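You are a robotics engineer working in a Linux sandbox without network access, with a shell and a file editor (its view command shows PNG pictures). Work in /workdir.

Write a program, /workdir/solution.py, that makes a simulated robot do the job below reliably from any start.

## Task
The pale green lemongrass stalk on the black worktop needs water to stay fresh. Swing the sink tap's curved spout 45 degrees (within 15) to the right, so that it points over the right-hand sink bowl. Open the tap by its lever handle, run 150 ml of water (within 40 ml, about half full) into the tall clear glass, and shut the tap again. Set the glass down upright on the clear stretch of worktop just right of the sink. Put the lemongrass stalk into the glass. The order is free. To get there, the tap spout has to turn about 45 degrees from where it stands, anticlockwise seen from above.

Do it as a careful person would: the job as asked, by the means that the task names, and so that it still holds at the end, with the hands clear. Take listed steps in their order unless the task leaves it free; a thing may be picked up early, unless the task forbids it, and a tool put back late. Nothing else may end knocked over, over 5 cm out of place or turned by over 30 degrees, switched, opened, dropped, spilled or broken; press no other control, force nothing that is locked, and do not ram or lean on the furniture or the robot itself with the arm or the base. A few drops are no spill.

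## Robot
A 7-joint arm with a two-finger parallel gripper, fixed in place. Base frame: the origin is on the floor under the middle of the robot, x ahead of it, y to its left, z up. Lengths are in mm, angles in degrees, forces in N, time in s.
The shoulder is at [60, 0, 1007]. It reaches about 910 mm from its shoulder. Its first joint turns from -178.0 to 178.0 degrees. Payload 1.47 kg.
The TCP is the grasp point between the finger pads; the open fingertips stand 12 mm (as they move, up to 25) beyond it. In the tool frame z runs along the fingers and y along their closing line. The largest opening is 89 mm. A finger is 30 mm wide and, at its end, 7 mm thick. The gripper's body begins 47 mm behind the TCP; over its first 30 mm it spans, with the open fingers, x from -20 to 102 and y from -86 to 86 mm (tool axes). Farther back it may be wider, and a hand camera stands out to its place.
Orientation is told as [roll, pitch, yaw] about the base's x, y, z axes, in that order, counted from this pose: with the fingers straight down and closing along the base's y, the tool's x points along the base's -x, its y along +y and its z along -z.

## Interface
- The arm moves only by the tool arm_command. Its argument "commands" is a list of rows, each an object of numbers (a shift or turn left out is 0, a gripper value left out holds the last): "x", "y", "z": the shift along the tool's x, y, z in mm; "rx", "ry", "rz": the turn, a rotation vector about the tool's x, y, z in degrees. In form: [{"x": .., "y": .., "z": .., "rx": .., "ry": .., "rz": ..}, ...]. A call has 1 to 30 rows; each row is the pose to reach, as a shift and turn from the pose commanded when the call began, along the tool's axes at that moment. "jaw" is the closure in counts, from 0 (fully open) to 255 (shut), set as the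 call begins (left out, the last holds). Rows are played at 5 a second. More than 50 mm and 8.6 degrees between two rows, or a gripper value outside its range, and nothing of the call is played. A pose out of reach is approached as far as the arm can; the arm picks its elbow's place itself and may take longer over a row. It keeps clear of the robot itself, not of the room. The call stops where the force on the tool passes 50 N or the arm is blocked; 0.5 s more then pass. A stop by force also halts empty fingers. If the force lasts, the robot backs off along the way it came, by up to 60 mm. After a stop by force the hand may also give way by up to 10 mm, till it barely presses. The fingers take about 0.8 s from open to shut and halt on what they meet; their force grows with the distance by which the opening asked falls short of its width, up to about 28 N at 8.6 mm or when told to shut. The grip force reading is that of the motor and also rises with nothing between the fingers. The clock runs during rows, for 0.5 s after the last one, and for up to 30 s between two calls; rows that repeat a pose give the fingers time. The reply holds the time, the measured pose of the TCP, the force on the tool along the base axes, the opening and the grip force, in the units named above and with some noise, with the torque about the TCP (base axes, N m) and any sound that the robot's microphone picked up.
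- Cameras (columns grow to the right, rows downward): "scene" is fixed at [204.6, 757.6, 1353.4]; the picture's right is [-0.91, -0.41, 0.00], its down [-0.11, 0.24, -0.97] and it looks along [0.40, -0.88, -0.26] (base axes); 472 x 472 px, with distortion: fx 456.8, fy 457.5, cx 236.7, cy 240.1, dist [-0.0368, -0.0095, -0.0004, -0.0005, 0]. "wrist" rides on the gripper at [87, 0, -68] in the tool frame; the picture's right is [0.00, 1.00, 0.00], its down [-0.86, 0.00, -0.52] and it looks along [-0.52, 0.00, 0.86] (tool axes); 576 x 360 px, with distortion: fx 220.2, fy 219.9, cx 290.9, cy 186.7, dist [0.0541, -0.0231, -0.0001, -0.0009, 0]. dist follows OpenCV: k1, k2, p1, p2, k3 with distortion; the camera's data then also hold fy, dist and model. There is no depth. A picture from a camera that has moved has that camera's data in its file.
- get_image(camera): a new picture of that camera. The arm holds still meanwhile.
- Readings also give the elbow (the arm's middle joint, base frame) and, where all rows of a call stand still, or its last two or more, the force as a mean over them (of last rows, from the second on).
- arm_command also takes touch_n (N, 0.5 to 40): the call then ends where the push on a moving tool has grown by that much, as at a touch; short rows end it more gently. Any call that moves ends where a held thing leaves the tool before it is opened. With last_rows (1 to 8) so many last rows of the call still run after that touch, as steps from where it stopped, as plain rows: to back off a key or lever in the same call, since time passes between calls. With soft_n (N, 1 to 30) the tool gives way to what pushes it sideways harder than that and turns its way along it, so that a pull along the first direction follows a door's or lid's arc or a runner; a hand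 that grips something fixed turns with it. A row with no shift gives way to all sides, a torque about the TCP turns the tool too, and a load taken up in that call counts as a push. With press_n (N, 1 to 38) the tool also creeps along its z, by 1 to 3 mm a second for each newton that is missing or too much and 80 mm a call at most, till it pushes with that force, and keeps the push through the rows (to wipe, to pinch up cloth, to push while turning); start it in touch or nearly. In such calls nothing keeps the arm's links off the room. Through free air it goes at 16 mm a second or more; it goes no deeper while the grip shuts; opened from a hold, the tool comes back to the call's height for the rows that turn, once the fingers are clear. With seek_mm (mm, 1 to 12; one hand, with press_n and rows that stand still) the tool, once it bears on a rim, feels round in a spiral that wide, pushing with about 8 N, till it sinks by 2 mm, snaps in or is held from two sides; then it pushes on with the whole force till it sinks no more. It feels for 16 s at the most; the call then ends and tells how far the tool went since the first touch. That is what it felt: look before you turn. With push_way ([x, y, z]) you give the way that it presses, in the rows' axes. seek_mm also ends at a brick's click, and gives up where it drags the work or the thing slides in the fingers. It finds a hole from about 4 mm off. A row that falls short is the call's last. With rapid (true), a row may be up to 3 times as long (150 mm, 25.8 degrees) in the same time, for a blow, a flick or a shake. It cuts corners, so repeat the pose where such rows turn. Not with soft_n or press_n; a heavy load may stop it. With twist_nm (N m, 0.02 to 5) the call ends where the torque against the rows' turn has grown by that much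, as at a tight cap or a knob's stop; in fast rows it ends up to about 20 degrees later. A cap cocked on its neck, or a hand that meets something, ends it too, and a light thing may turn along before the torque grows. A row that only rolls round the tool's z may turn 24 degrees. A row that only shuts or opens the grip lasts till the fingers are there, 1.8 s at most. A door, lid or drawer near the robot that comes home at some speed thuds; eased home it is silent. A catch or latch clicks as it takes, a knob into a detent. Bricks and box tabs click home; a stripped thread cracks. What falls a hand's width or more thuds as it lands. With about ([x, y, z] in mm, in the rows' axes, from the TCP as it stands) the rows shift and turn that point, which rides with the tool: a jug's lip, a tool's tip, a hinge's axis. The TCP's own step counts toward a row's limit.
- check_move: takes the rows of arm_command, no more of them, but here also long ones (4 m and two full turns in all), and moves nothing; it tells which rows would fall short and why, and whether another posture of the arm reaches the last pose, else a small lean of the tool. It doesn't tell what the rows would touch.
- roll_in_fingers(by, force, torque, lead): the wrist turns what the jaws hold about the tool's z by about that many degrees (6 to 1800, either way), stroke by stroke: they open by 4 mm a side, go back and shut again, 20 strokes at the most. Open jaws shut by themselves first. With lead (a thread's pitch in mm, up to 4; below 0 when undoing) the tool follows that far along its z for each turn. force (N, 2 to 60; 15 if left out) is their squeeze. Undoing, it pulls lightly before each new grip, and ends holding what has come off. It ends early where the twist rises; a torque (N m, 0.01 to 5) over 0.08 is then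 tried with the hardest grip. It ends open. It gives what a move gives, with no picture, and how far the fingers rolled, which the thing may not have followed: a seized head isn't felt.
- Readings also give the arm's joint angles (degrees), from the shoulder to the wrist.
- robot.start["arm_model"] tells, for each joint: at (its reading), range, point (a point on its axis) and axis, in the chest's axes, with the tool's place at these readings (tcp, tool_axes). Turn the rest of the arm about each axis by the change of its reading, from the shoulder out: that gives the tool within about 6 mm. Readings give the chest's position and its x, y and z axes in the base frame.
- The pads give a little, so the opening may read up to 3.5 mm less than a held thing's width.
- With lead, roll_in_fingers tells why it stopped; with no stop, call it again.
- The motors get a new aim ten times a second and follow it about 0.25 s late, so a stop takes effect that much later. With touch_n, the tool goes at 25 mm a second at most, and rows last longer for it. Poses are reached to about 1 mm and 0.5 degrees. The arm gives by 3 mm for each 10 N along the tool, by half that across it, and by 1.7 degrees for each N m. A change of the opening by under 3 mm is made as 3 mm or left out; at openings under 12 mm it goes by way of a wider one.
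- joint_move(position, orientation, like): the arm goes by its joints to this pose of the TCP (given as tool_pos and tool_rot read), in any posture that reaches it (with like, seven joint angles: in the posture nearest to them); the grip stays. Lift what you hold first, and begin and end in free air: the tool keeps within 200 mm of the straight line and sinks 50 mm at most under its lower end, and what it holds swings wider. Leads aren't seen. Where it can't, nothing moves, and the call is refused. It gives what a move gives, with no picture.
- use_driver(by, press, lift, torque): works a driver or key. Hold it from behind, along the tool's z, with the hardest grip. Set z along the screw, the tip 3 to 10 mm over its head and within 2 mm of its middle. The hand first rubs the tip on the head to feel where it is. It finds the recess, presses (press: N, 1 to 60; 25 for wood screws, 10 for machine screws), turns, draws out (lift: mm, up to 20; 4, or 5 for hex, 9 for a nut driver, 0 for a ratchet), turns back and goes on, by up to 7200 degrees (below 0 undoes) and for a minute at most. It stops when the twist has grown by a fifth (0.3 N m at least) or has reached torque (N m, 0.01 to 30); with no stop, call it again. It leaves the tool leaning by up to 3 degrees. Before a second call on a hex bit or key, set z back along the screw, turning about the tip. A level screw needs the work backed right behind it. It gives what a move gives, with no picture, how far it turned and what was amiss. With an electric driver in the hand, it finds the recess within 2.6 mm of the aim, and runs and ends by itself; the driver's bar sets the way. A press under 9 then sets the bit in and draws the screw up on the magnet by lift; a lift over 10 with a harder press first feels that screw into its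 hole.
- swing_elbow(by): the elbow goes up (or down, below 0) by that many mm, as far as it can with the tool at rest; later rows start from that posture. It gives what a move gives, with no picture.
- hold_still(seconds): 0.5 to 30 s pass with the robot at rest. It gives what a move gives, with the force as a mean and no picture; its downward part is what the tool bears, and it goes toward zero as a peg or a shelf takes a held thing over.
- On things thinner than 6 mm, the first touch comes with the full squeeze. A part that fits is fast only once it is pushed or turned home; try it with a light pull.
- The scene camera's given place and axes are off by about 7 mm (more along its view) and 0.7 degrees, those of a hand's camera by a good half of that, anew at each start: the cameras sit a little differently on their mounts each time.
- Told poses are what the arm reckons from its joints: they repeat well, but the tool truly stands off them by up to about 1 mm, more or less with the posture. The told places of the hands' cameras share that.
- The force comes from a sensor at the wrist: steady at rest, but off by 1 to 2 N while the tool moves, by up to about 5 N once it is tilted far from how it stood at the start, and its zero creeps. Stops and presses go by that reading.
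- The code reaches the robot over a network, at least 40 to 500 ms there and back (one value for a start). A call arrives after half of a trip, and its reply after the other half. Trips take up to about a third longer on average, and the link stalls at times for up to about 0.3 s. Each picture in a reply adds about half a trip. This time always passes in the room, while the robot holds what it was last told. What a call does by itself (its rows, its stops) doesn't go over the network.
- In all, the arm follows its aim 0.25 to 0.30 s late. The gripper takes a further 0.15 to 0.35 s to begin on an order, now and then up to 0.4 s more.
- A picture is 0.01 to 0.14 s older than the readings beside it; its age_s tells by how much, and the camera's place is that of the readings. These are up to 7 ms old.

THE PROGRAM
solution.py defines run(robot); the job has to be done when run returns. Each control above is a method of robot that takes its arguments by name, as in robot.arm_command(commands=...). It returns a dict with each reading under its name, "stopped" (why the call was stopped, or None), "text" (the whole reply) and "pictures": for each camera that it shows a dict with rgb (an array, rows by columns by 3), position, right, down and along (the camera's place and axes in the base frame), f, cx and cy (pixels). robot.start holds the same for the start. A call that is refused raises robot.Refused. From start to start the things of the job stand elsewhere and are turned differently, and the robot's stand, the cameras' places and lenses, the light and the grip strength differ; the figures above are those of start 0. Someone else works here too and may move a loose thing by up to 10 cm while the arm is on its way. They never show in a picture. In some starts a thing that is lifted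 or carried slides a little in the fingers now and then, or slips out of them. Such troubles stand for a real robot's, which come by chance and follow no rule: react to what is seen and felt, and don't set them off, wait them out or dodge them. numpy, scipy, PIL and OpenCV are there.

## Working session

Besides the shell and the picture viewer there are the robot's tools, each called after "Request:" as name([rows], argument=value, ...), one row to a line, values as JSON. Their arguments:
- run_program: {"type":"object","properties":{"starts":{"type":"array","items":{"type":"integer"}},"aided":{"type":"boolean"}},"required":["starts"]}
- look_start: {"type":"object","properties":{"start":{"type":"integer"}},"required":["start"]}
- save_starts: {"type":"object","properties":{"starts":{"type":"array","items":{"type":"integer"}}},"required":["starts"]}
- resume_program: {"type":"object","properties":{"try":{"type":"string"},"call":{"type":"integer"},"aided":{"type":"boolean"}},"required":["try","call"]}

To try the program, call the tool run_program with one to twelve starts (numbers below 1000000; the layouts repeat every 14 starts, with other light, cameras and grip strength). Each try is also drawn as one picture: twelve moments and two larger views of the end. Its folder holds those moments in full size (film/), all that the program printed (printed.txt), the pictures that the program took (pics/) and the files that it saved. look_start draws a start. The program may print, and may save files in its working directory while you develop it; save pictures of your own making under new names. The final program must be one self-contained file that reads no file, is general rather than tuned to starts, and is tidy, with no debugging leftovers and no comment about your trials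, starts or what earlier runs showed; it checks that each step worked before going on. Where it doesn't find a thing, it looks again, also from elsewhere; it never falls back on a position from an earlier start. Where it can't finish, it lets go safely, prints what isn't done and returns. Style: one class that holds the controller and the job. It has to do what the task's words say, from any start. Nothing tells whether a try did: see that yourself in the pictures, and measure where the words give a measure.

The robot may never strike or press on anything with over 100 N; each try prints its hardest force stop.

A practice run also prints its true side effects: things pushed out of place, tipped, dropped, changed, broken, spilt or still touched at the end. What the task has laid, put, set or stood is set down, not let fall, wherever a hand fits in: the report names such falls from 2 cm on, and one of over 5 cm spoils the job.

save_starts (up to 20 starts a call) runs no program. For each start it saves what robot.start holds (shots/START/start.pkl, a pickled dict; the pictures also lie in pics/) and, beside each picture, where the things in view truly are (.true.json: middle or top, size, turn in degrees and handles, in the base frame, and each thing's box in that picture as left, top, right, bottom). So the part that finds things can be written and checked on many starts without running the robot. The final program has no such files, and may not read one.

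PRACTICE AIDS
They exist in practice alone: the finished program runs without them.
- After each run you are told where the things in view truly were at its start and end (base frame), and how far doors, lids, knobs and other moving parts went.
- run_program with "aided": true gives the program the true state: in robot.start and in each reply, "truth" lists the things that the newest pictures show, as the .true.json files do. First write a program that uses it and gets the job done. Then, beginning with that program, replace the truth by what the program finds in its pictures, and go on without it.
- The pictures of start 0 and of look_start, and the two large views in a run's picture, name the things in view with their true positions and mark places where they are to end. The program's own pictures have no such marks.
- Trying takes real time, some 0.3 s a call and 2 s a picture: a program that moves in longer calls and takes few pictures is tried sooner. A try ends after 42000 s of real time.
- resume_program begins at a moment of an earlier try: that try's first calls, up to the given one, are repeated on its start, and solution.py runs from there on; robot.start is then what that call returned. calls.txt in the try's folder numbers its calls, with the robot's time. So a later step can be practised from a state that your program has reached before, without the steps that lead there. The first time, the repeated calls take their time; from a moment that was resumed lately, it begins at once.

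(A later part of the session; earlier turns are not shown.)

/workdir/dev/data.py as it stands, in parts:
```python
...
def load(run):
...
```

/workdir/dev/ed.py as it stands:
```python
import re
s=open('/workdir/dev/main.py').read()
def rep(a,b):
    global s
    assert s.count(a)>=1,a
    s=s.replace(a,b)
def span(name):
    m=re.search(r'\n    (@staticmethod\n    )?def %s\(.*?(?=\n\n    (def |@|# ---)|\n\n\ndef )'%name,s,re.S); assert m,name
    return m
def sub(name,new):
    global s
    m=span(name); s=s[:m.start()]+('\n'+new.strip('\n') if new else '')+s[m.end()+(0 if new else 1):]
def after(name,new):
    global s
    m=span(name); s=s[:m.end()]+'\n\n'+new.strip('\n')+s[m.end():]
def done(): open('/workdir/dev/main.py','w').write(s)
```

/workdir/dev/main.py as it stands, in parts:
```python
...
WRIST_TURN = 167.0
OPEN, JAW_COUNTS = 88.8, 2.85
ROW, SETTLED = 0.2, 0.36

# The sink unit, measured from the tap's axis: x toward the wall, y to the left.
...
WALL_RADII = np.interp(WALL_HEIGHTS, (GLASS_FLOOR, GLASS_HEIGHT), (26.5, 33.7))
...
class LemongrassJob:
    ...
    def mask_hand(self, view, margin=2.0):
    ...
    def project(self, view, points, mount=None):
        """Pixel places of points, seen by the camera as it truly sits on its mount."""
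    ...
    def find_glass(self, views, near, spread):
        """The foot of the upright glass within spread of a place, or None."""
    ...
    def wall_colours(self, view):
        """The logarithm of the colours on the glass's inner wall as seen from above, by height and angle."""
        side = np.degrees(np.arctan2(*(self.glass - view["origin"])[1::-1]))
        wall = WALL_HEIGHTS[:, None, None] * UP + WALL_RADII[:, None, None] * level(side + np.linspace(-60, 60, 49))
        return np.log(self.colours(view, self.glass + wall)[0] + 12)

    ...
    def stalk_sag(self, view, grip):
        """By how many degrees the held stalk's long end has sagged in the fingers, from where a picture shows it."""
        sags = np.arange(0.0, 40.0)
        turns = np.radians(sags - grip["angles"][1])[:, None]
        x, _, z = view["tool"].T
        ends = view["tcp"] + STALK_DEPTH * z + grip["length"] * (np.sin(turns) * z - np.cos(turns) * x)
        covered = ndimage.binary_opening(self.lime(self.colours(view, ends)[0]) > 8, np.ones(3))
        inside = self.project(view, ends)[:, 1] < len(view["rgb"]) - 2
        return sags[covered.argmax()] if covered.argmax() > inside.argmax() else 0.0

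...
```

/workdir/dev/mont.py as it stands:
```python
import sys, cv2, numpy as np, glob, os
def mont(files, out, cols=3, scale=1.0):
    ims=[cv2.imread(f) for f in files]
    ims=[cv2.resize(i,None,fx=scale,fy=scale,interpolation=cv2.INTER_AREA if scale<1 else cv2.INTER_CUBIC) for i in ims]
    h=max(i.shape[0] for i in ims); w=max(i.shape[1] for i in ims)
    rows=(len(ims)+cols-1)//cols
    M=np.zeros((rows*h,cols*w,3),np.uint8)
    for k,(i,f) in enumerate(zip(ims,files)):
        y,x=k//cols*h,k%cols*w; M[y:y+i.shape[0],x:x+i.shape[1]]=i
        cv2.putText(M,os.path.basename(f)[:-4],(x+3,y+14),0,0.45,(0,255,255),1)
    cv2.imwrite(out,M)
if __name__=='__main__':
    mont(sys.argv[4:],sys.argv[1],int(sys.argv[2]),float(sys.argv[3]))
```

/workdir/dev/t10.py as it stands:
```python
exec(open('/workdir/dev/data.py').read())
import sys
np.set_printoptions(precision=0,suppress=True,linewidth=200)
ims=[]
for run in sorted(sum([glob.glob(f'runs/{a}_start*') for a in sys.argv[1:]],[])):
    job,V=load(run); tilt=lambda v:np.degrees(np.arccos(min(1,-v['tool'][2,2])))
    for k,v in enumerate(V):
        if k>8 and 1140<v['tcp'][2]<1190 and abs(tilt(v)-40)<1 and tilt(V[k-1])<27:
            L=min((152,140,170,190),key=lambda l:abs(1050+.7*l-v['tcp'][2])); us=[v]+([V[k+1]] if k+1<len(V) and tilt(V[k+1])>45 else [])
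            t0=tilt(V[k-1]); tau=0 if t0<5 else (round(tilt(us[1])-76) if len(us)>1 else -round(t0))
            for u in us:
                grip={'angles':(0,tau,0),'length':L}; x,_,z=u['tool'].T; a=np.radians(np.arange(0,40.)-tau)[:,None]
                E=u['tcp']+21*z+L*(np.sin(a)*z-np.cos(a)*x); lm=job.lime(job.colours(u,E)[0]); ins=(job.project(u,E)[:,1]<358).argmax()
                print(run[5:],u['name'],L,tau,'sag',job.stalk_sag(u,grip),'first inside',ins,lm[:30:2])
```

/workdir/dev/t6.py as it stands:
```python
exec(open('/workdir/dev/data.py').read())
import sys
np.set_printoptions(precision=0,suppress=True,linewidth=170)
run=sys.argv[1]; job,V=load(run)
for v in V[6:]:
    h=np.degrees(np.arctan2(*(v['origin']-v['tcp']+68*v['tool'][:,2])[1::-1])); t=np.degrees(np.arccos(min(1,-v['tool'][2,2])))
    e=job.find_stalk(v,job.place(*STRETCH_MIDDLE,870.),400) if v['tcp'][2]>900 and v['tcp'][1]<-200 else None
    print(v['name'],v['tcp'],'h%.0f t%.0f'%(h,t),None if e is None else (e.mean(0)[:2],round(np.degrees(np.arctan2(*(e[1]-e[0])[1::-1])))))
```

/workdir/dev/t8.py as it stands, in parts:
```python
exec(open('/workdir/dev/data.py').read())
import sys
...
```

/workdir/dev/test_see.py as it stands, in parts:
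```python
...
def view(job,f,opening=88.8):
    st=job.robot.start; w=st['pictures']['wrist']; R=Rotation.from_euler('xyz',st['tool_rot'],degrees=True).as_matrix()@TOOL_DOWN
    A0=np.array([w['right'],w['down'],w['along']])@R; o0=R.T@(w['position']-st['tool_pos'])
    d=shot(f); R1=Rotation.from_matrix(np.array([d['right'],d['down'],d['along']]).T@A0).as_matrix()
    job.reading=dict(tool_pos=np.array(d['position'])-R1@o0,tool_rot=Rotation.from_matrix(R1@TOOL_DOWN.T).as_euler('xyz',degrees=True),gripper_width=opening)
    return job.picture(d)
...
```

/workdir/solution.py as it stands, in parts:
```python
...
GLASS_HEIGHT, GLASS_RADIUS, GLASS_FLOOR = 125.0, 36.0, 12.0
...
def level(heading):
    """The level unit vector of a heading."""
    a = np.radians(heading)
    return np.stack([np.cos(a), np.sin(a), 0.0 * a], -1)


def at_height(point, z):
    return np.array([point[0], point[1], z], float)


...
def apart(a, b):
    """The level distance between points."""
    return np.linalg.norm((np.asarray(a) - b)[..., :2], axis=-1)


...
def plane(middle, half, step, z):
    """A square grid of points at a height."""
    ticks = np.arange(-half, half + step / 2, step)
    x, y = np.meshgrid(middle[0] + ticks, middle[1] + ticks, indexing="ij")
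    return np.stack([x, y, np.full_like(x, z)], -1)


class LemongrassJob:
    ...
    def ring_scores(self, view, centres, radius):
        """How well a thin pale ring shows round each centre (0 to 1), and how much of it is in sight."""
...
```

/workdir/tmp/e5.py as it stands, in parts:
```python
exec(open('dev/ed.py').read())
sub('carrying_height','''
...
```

View /workdir/tmp/m.png

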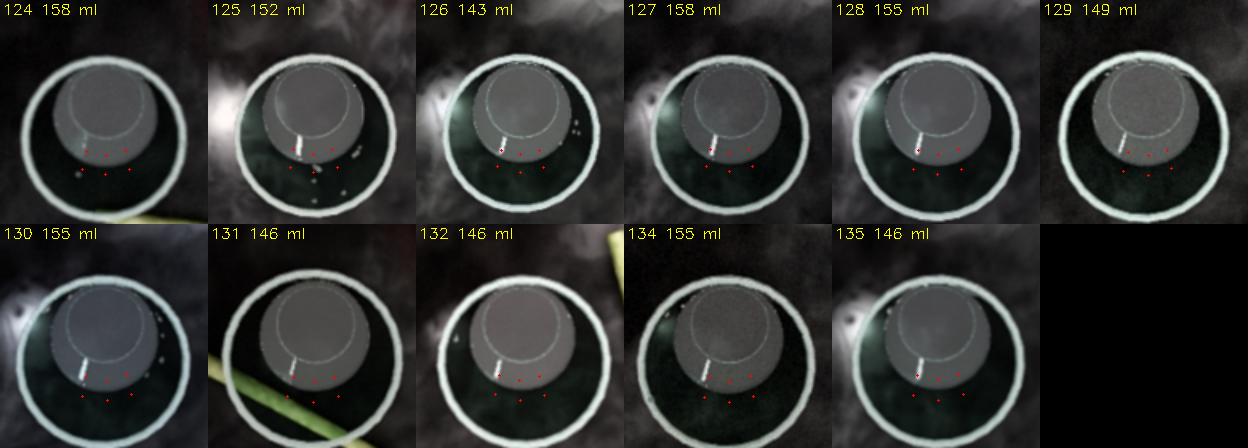

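```bash
cd /workdir && python3 dev/t6.py runs/025_start133; python3 dev/t10.py 025 | cut -c1-130; sed -n 96,125p runs/025_start126/calls.txt | tr '\n' ';'; python3 dev/mont.py tmp/m.png 2 1.0 runs/025_start126/pics/109_wrist.png runs/025_start126/pics/120_wrist.png runs/025_start126/pics/133_wrist.png runs/025_start126/pics/173_wrist.png
```

```text
028 [ 617. -335. 1045.] h-32 t30 None
030 [ 618. -336. 1020.] h-32 t30 None
045 [729. 108. 876.] h51 t30 None
070 [729. 110. 875.] h52 t30 None
072 [730. 110. 875.] h52 t30 None
074 [730. 110. 850.] h52 t30 None
086 [ 550. -519. 1022.] h-47 t30 None
091 [ 549. -519. 1046.] h-47 t30 (array([ 412., -443.]), 8)
096 [ 453. -437.  988.] h8 t0 (array([ 410., -444.]), 8)
109 [ 551. -414. 1157.] h-41 t40 None
123 [ 530. -335. 1201.] h-31 t38 None
125 [ 560. -535. 1201.] h-40 t38 None
025_start124 113 140 0 sag 0.0 first inside 0 [47. 40. 46. 49. 41. 40. 49. 48. 54. 45. 44. 47. 63. 55. 54.]
025_start125 112 152 0 sag 0.0 first inside 1 [ 0. 40. 50. 46. 59. 64. 58. 62. 44. 41. 73. 79. 70. 77. 84.]
025_start126 133 190 0 sag 10.0 first inside 4 [ 0.  0.  0.  0.  0. 51. 49. 72. 71. 68. 85. 61. 69. 86. 84.]
025_start126 173 152 0 sag 5.0 first inside 0 [ 0.  0.  0. 51. 52. 57. 71. 63. 68. 51. 60. 76. 88. 70. 66.]
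025_start127 114 152 0 sag 3.0 first inside 0 [ 0.  0. 56. 51. 51. 47. 50. 62. 48. 41. 58. 74. 54. 55. 55.]
025_start128 123 152 0 sag 0.0 first inside 3 [ 0.  0. 65. 61. 70. 71. 67. 69. 54. 74. 83. 74. 71. 66. 83.]
025_start129 111 152 0 sag 0.0 first inside 5 [ 0.  0. 35. 44. 47. 49. 43. 49. 37. 53. 81. 52. 56. 53. 70.]
025_start130 113 152 0 sag 0.0 first inside 3 [ 0.  0. 71. 61. 70. 68. 66. 72. 53. 68. 71. 84. 67. 63. 68.]
025_start131 126 190 0 sag 0.0 first inside 8 [ 0.  0.  0.  0. 59. 59. 54. 74. 59. 61. 73. 72. 64. 92. 90.]
025_start132 112 152 0 sag 0.0 first inside 4 [  0.   0.  68.  78.  88.  95.  92.  91.  71.  82. 113. 104. 105. 109. 120.]
025_start133 109 152 0 sag 0.0 first inside 2 [ 0. 54. 67. 71. 67. 64. 75. 69. 64. 59. 74. 82. 75. 68. 67.]
025_start134 129 190 0 sag 0.0 first inside 9 [ 0.  0.  0.  0. 62. 49. 72. 67. 78. 40. 45. 70. 51. 59. 51.]
025_start135 112 152 0 sag 0.0 first inside 4 [ 0.  0. 65. 59. 68. 72. 64. 65. 43. 57. 80. 74. 75. 71. 83.]
96 214.6 s arm_command;97 216.0 s arm_command;98 217.3 s arm_command;99 219.4 s arm_command;100 221.2 s arm_command;101 223.2 s arm_command;102 224.7 s arm_command;103 229.4 s arm_command;104 231.8 s arm_command;105 231.9 s get_image;106 233.3 s joint_move;107 235.2 s arm_command;108 236.6 s arm_command;109 239.3 s arm_command;110 240.9 s arm_command;111 242.3 s arm_command;112 245.4 s arm_command;113 247.9 s arm_command;114 253.5 s arm_command;115 254.8 s arm_command;116 256.7 s arm_command;117 259.4 s arm_command;118 261.0 s arm_command;119 263.1 s joint_move;120 265.3 s arm_command;121 265.5 s get_image;122 268.7 s joint_move;123 268.9 s get_image;124 271.4 s joint_move;125 271.6 s get_image;
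```

View /workdir/tmp/m.png

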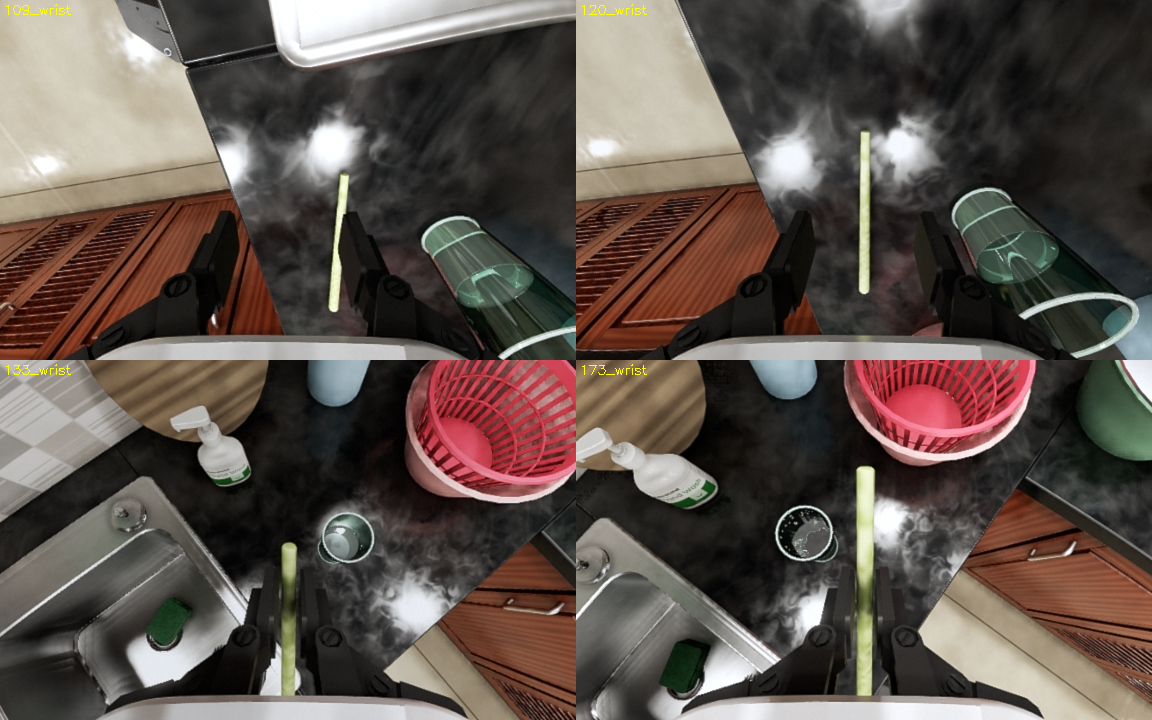

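```bash
cd /workdir && cat > dev/t11.py <<'E'
exec(open('/workdir/dev/data.py').read())
import sys
ims=[]
for run in sys.argv[1:]:
    run=glob.glob(f'runs/02[235-9]_start{run}')[0]
    job,V=load(run); tilt=lambda v:np.degrees(np.arccos(min(1,-v['tool'][2,2])))
    for k,v in enumerate(V):
        if k>8 and 1140<v['tcp'][2]<1190 and abs(tilt(v)-40)<1 and tilt(V[k-1])<27:
            L=min((152,140,170,190),key=lambda l:abs(1050+.7*l-v['tcp'][2])); t0=tilt(V[k-1]); tau=0 if t0<5 else -round(t0)
            x,_,z=v['tool'].T; a=np.radians(np.arange(0,31,5.)-tau)[:,None]
            im=cv2.resize(v['rgb'][60:,240:340].astype(np.uint8)[...,::-1].copy(),None,fx=1.6,fy=1.6)
            for sgn,l in((1,L),(-1,220-L)):
                for n,p in enumerate((job.project(v,v['tcp']+21*z+sgn*l*(np.sin(a)*z-np.cos(a)*x))-[240,60])*1.6):
                    cv2.line(im,(int(p[0])+14,int(p[1])),(int(p[0])+(34 if n==0 else 22),int(p[1])),(0,0,255),1)
            cv2.putText(im,f"{run[-3:]} L{L} t{tau} s{job.stalk_sag(v,{'angles':(0,tau,0),'length':L}):.0f}",(2,14),0,.45,(0,255,255)); ims.append(im)
ims+=[ims[0]*0]*(-len(ims)%9)
cv2.imwrite('tmp/m.png',np.vstack([np.hstack(ims[k:k+9]) for k in range(0,len(ims),9)]))
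E
python3 dev/t11.py 104 106 111 113 126 127 128 129 131 134 124 125 130 132 133 135
```

```text
(no output)
```

View /workdir/tmp/m.png

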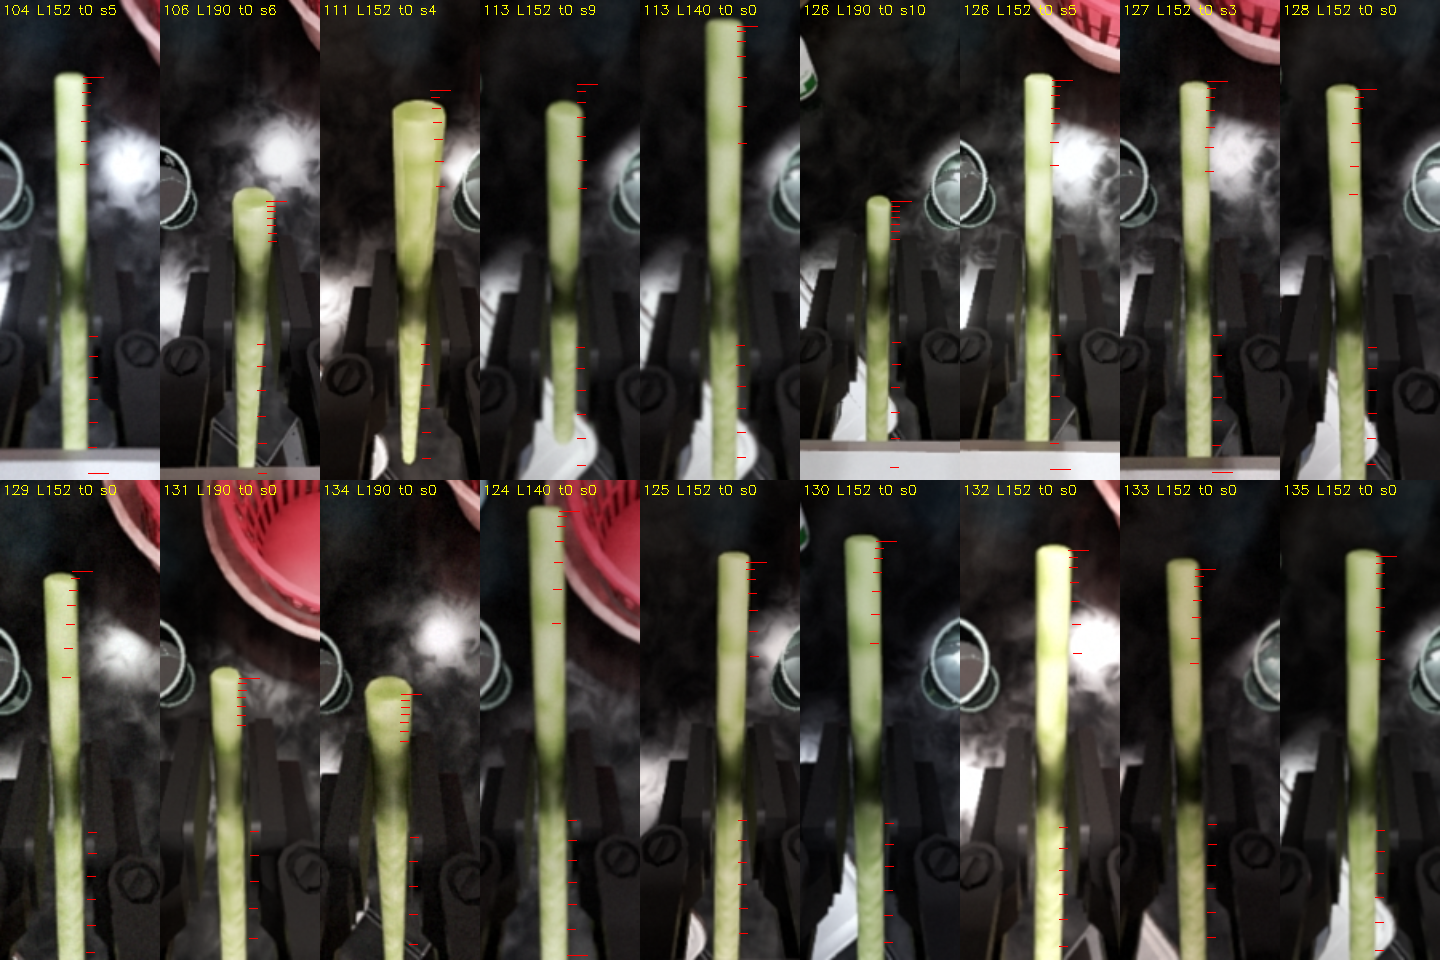

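```bash
cd /workdir && cat > dev/t12.py <<'E'
exec(open('/workdir/dev/data.py').read())
D=[]
for run in sorted(glob.glob('runs/02[235]_start*')):
    job,V=load(run)
    g=np.median([np.abs(np.diff(v['grey'][:,255:325],axis=0)).mean(1) for v in V if v['opening']>80],axis=0)[315:]
    lo=np.percentile([np.abs(np.diff(v['grey'][:,255:325],axis=0)).mean(1) for v in V],25,axis=0)[315:]
    ks=np.flatnonzero(lo>3.5); row=315.5+ks[0]+1 if len(ks) else None
    D.append((run[-3:],job,V[3],row)); print(run[-3:],row,job.mount.round(1),V[0]['centre'].round(),V[0]['focal'].round())
def rows(p): return np.array([j.project(v,v['tcp']+v['tool']@[p[0],0,p[1]])[1] for _,j,v,_ in D])
obs=np.array([np.nan if d[3] is None else d[3] for d in D])
f=optimize.least_squares(lambda p:np.where(np.isnan(obs),np.minimum(rows(p)-359,0),rows(p)-obs),[37.,-75.],loss='soft_l1')
print(f.x,np.c_[obs,rows(f.x)].round().tolist())
E
python3 dev/t12.py
```

```text
100 319.5 [-2.8  2.4  1.  -0.3  0.2  0.5] [291. 187.] [220. 220.]
101 None [-1.1 -5.5 -7.2 -0.3 -0.3  0.1] [291. 187.] [220. 220.]
102 None [ 0.2 -3.   7.5 -0.2  0.4 -0.3] [291. 187.] [220. 220.]
103 None [-0.4 -0.2  0.1 -0.3 -0.2  0.1] [291. 187.] [220. 220.]
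104 339.5 [ 2.7  2.8 -6.4 -0.   0.3  0.1] [291. 187.] [220. 220.]
105 316.5 [ 0.   3.1  8.8  0.1 -0.1  0.3] [291. 187.] [220. 220.]
106 351.5 [-5.2  4.1 -3.3 -0.2  0.7  0. ] [291. 187.] [220. 220.]
107 None [ 7.5 -0.3  0.8  0.1  0.2  0.1] [291. 187.] [220. 220.]
108 None [ 0.6 -2.6  3.7 -0.2 -0.  -0.4] [291. 187.] [220. 220.]
109 325.5 [ 1.5  4.2  6.7  0.1  0.2 -0. ] [291. 187.] [220. 220.]
110 346.5 [ 1.9  1.  -5.8 -0.1  0.2  0. ] [291. 187.] [220. 220.]
111 None [-3.9 -2.6 -3.4 -0.1 -0.1 -0. ] [291. 187.] [220. 220.]
112 None [-0.6  2.   4.2 -0.2  0.2  0.2] [291. 187.] [220. 220.]
113 None [-0.1 -3.   2.3 -0.1 -0.1  0.2] [291. 187.] [220. 220.]
114 316.5 [-1.6  0.6  4.9  0.2  0.   0. ] [291. 187.] [220. 220.]
115 None [-2.8 -0.1 -0.7  0.3 -0.  -0.3] [291. 187.] [220. 220.]
116 349.5 [-0.6 -4.5  5.7 -0.3 -0.6 -0.1] [291. 187.] [220. 220.]
117 318.5 [-2.2 -1.1  7.   0.2  0.   0.3] [291. 187.] [220. 220.]
118 None [-2.3  2.4  3.7 -0.  -0.  -0.2] [291. 187.] [220. 220.]
119 None [ 0.5  3.4  6.7 -0.3  0.2 -0.2] [291. 187.] [220. 220.]
120 None [-0.9  1.2  8.1 -0.   0.2 -0.3] [291. 187.] [220. 220.]
121 325.5 [-1.7  1.5 -0.7 -0.3  0.2 -0.6] [291. 187.] [220. 220.]
122 None [-1.   2.2  5.9 -0.1  0.  -0. ] [291. 187.] [220. 220.]
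123 326.5 [ 2.2 -2.3  5.5 -0.4  0.1  0.3] [291. 187.] [220. 220.]
124 None [ 2.7 -2.6 -1.3 -0.4  0.5  0.1] [291. 187.] [220. 220.]
125 359.5 [-3.4 -0.7 -3.8 -0.2  0.2  0. ] [291. 187.] [220. 220.]
126 334.5 [ 1.4  3.  -8.9 -0.1  0.1 -0.6] [291. 187.] [220. 220.]
127 344.5 [ 2.3  0.1 -6.9 -0.5 -0.   0.2] [291. 187.] [220. 220.]
128 None [ 3.4 -3.9  1.3 -0.3  0.2  0.2] [291. 187.] [220. 220.]
129 317.5 [ 6.1 -3.8  3.2  0.2 -0.1  0. ] [291. 187.] [220. 220.]
130 None [ 2.8  0.5  5.5 -0.4  0.9 -0. ] [291. 187.] [220. 220.]
131 None [ 4.   3.6 12.6 -0.2  0.1  0.1] [291. 187.] [220. 220.]
132 None [-2.5  0.4  5.2  0.1 -0.2 -0.1] [291. 187.] [220. 220.]
133 None [ 3.5 -0.8 -4.1  0.1  0.4  0.3] [291. 187.] [220. 220.]
134 None [2.8 1.1 8.  0.2 0.3 0.2] [291. 187.] [220. 220.]
135 None [-0.3 -1.   5.2  0.3 -0.1  0. ] [291. 187.] [220. 220.]
[-235.3   60.8] [[320.0, 353.0], [nan, 354.0], [nan, 362.0], [nan, 355.0], [340.0, 350.0], [316.0, 361.0], [352.0, 351.0], [nan, 358.0], [nan, 359.0], [326.0, 357.0], [346.0, 350.0], [nan, 355.0], [nan, 356.0], [nan, 359.0], [316.0, 360.0], [nan, 358.0], [350.0, 362.0], [318.0, 363.0], [nan, 357.0], [nan, 356.0], [nan, 362.0], [326.0, 352.0], [nan, 358.0], [326.0, 359.0], [nan, 354.0], [360.0, 353.0], [334.0, 348.0], [344.0, 348.0], [nan, 358.0], [318.0, 363.0], [nan, 357.0], [nan, 360.0], [nan, 360.0], [nan, 356.0], [nan, 364.0], [nan, 362.0]]
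```

```bash
cd /workdir && cat >> dev/t12.py <<'E'
good=np.array([d[0] in('104','106','110','125','126','127') for d in D])
for p0 in ([50.,-70],[60.,-70],[40.,-68]):
    f=optimize.least_squares(lambda p:np.where(good,rows(p)-np.nan_to_num(obs),np.minimum(rows(p)-359,0)),p0,loss='soft_l1')
    print('FIT',f.x,f.cost,np.c_[obs,rows(f.x)][good].round().tolist(),np.sort(rows(f.x)[~good])[:6].round())
E
python3 dev/t12.py | grep FIT
```

```text
FIT [ 26.7 -47.3] 2.2865830886590364 [[340.0, 341.0], [352.0, 350.0], [346.0, 347.0], [360.0, 359.0], [334.0, 333.0], [344.0, 345.0]] [361. 363. 363. 369. 369. 372.]
FIT [ 26.7 -47.3] 2.2865830886586287 [[340.0, 341.0], [352.0, 350.0], [346.0, 347.0], [360.0, 359.0], [334.0, 333.0], [344.0, 345.0]] [361. 363. 363. 369. 369. 372.]
FIT [ 26.7 -47.3] 2.286583088662365 [[340.0, 341.0], [352.0, 350.0], [346.0, 347.0], [360.0, 359.0], [334.0, 333.0], [344.0, 345.0]] [361. 363. 363. 369. 369. 372.]
```

```bash
cd /workdir && python3 - <<'E'
exec(open('dev/ed.py').read())
rep('''        inside = self.project(view, ends)[:, 1] < len(view["rgb"]) - 2
''','''        body = self.project(view, view["tcp"] + view["tool"] @ BODY_EDGE)
        inside = self.project(view, ends)[:, 1] < min(body[1], len(view["rgb"]) - 2)
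''')
rep("OPEN, JAW_COUNTS = 88.8, 2.85\n","OPEN, JAW_COUNTS = 88.8, 2.85\nBODY_EDGE = (28.0, 0.0, -47.0)\n")
done()
E
python3 dev/t10.py 022 023 025 | awk '{print $1,$2,$3,$4,"sag",$6}' | grep -v "sag 0.0"; python3 dev/mont.py tmp/m.png 2 1.0 runs/025_start133/pics/086_wrist.png runs/025_start133/pics/091_wrist.png runs/025_start133/pics/109_wrist.png runs/025_start133/pics/123_wrist.png
python3 - <<'E'
exec(open('/workdir/dev/data.py').read())
job,V=load('runs/025_start133')
for v in V[12:]:
    if v['name'] in('109',): v['opening']=13.; job.mask_hand(v)
    g=job.find_glass([v],np.array([550,-519,870.]),80); print(v['name'],g)
    if v['name']=='091':
        job.glass=g; c=job.wall_colours(v); c+=2*(c-c.mean(-1,keepdims=True))
        st=np.median(np.linalg.norm(ndimage.gaussian_filter(c,(2,2,0),order=(1,0,0)),axis=-1),axis=1); k=24+st[24:-8].argmax(); print('ml',np.pi*(WALL_RADII[:k]**2).sum()/1000)
E
```

```text
022_start111 112 152 0 sag 4.0
022_start111 117 152 0 sag 4.0
023_start113 109 152 0 sag 9.0
086 None
091 [ 563.5 -528.5  870. ]
ml 157.83409599410038
096 [ 558.  -532.5  870. ]
109 [ 561.5 -532.   870. ]
123 [ 559.5 -530.5  870. ]
125 [ 560.5 -529.   870. ]
```

View /workdir/tmp/m.png

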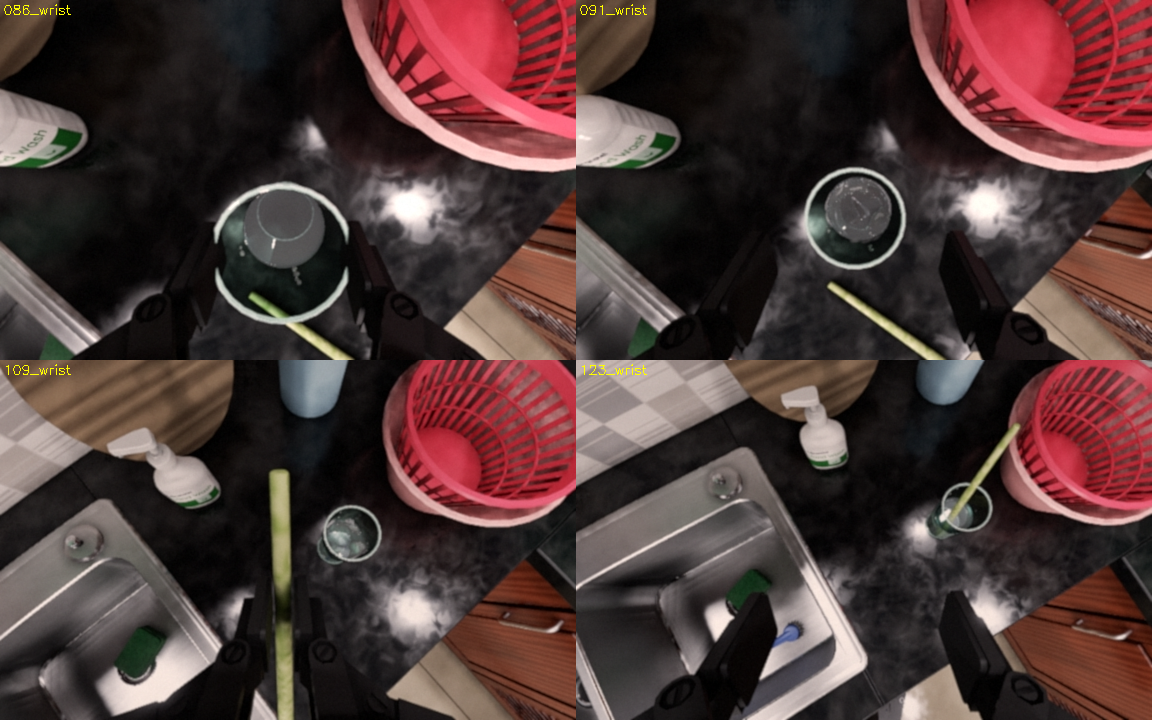

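```bash
cd /workdir && cat > dev/t13.py <<'E'
"""pose of the held glass (rim and floor ring) in the view before it is set on the worktop, and where it stood then"""
exec(open('/workdir/dev/data.py').read())
import sys
np.set_printoptions(precision=1,suppress=True,linewidth=170)
for run in sorted(sum([glob.glob(f'runs/{a}_start*') for a in sys.argv[1:]],[])):
    job,V=load(run); src=open(run+'/solution.py').read(); G=105. if 'GLASS_HEIGHT - 20.0' in src else 125-float(re.search(r'GLASS_HOVER = GLASS_HEIGHT - ([\d.]+)',src).group(1))
    low=[j for j,u in enumerate(V) if u['tcp'][2]<880]
    ks=[k for k,v in enumerate(V[:-1]) if low and k>low[-1] and abs(v['tcp'][2]-(905+G))<4 and abs(V[k+1]['tcp'][2]-1045)<4 and apart(v['tcp'],V[k+1]['tcp'])<8]
    if not ks: continue
    v,u=V[ks[0]],V[ks[0]+1]; v['opening']=70.; job.mask_hand(v); h=level(np.degrees(np.arctan2(*(v['origin']-v['tcp']+68*v['tool'][:,2])[1::-1])))
    best=(0,None)
    for dz in np.arange(-20,5.,1):
        P=plane(v['tcp'],22,1.,v['tcp'][2]-G+123.7+dz).reshape(-1,3); s,_=job.ring_scores(v,P,34.8)
        if s.max()>best[0]: best=(s.max(),P[s.argmax()],dz)
    P=plane(v['tcp'],30,1.,v['tcp'][2]-G+10.5+best[2]).reshape(-1,3); s,_=job.ring_scores(v,P,27.8)
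    g=job.find_glass([u],at_height(u['tcp'],870),60)
    print(run[5:],'rim ahead %.0f down %.0f (%.2f)'%((best[1]-v['tcp'])@h,-best[2],best[0]),'floor ahead %.0f (%.2f)'%((P[s.argmax()]-v['tcp'])@h,s.max()),'stood ahead %.0f'%((g-u['tcp'])@h))
E
python3 dev/t13.py 022 023 025
```

```text
022_start100 rim ahead 0 down 8 (0.55) floor ahead 3 (0.36) stood ahead -1
022_start101 rim ahead -3 down 17 (0.54) floor ahead -12 (0.41) stood ahead -2
022_start102 rim ahead 1 down 9 (0.55) floor ahead -9 (0.37) stood ahead 0
022_start103 rim ahead 0 down 15 (0.55) floor ahead 2 (0.32) stood ahead -1
022_start104 rim ahead 1 down 16 (0.55) floor ahead 4 (0.36) stood ahead -2
022_start105 rim ahead 0 down 10 (0.55) floor ahead -8 (0.38) stood ahead -1
022_start106 rim ahead 1 down 20 (0.81) floor ahead 1 (0.62) stood ahead 2
022_start107 rim ahead -1 down 6 (0.54) floor ahead -8 (0.49) stood ahead -2
022_start108 rim ahead -1 down 18 (0.58) floor ahead -7 (0.43) stood ahead -0
022_start109 rim ahead 4 down 13 (0.66) floor ahead 13 (0.32) stood ahead -0
022_start110 rim ahead -0 down 10 (0.59) floor ahead 5 (0.33) stood ahead 1
022_start111 rim ahead 1 down 20 (0.59) floor ahead -1 (0.62) stood ahead 0
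023_start112 rim ahead -1 down 17 (0.54) floor ahead -7 (0.33) stood ahead -1
023_start113 rim ahead -3 down 20 (0.56) floor ahead -12 (0.40) stood ahead 0
023_start115 rim ahead -1 down 9 (0.55) floor ahead -7 (0.39) stood ahead -0
023_start117 rim ahead -3 down 20 (0.61) floor ahead -12 (0.40) stood ahead -0
023_start118 rim ahead -2 down 8 (0.55) floor ahead -5 (0.57) stood ahead -1
023_start119 rim ahead 1 down 6 (0.55) floor ahead -5 (0.36) stood ahead -0
023_start120 rim ahead 1 down 6 (0.55) floor ahead -5 (0.38) stood ahead 2
023_start121 rim ahead 0 down 16 (0.54) floor ahead -3 (0.37) stood ahead -1
023_start123 rim ahead -2 down 19 (0.55) floor ahead -11 (0.34) stood ahead -0
025_start124 rim ahead 0 down 2 (0.82) floor ahead -6 (0.47) stood ahead 0
025_start125 rim ahead 0 down 2 (0.98) floor ahead -3 (0.40) stood ahead 0
025_start126 rim ahead 0 down -0 (0.89) floor ahead -4 (0.54) stood ahead -1
025_start127 rim ahead 1 down -0 (0.99) floor ahead 1 (0.34) stood ahead -0
025_start128 rim ahead 1 down 3 (0.76) floor ahead -4 (0.52) stood ahead 0
025_start129 rim ahead 6 down 20 (0.57) floor ahead 2 (0.68) stood ahead 4
025_start130 rim ahead 0 down 2 (0.78) floor ahead -6 (0.39) stood ahead -1
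025_start131 rim ahead 0 down 6 (0.61) floor ahead -6 (0.37) stood ahead 1
025_start132 rim ahead 0 down 2 (0.72) floor ahead -4 (0.48) stood ahead 0
025_start133 rim ahead 6 down 15 (0.99) floor ahead 10 (0.58) stood ahead 16
025_start134 rim ahead -2 down 9 (0.63) floor ahead -5 (0.41) stood ahead 0
025_start135 rim ahead -1 down 6 (0.61) floor ahead -7 (0.44) stood ahead -1
```

```bash
cd /workdir && cp dev/main.py dev/main_v6.py && cp dev/main.py solution.py && python3 -c "import solution"
```

```text
(no output)
```

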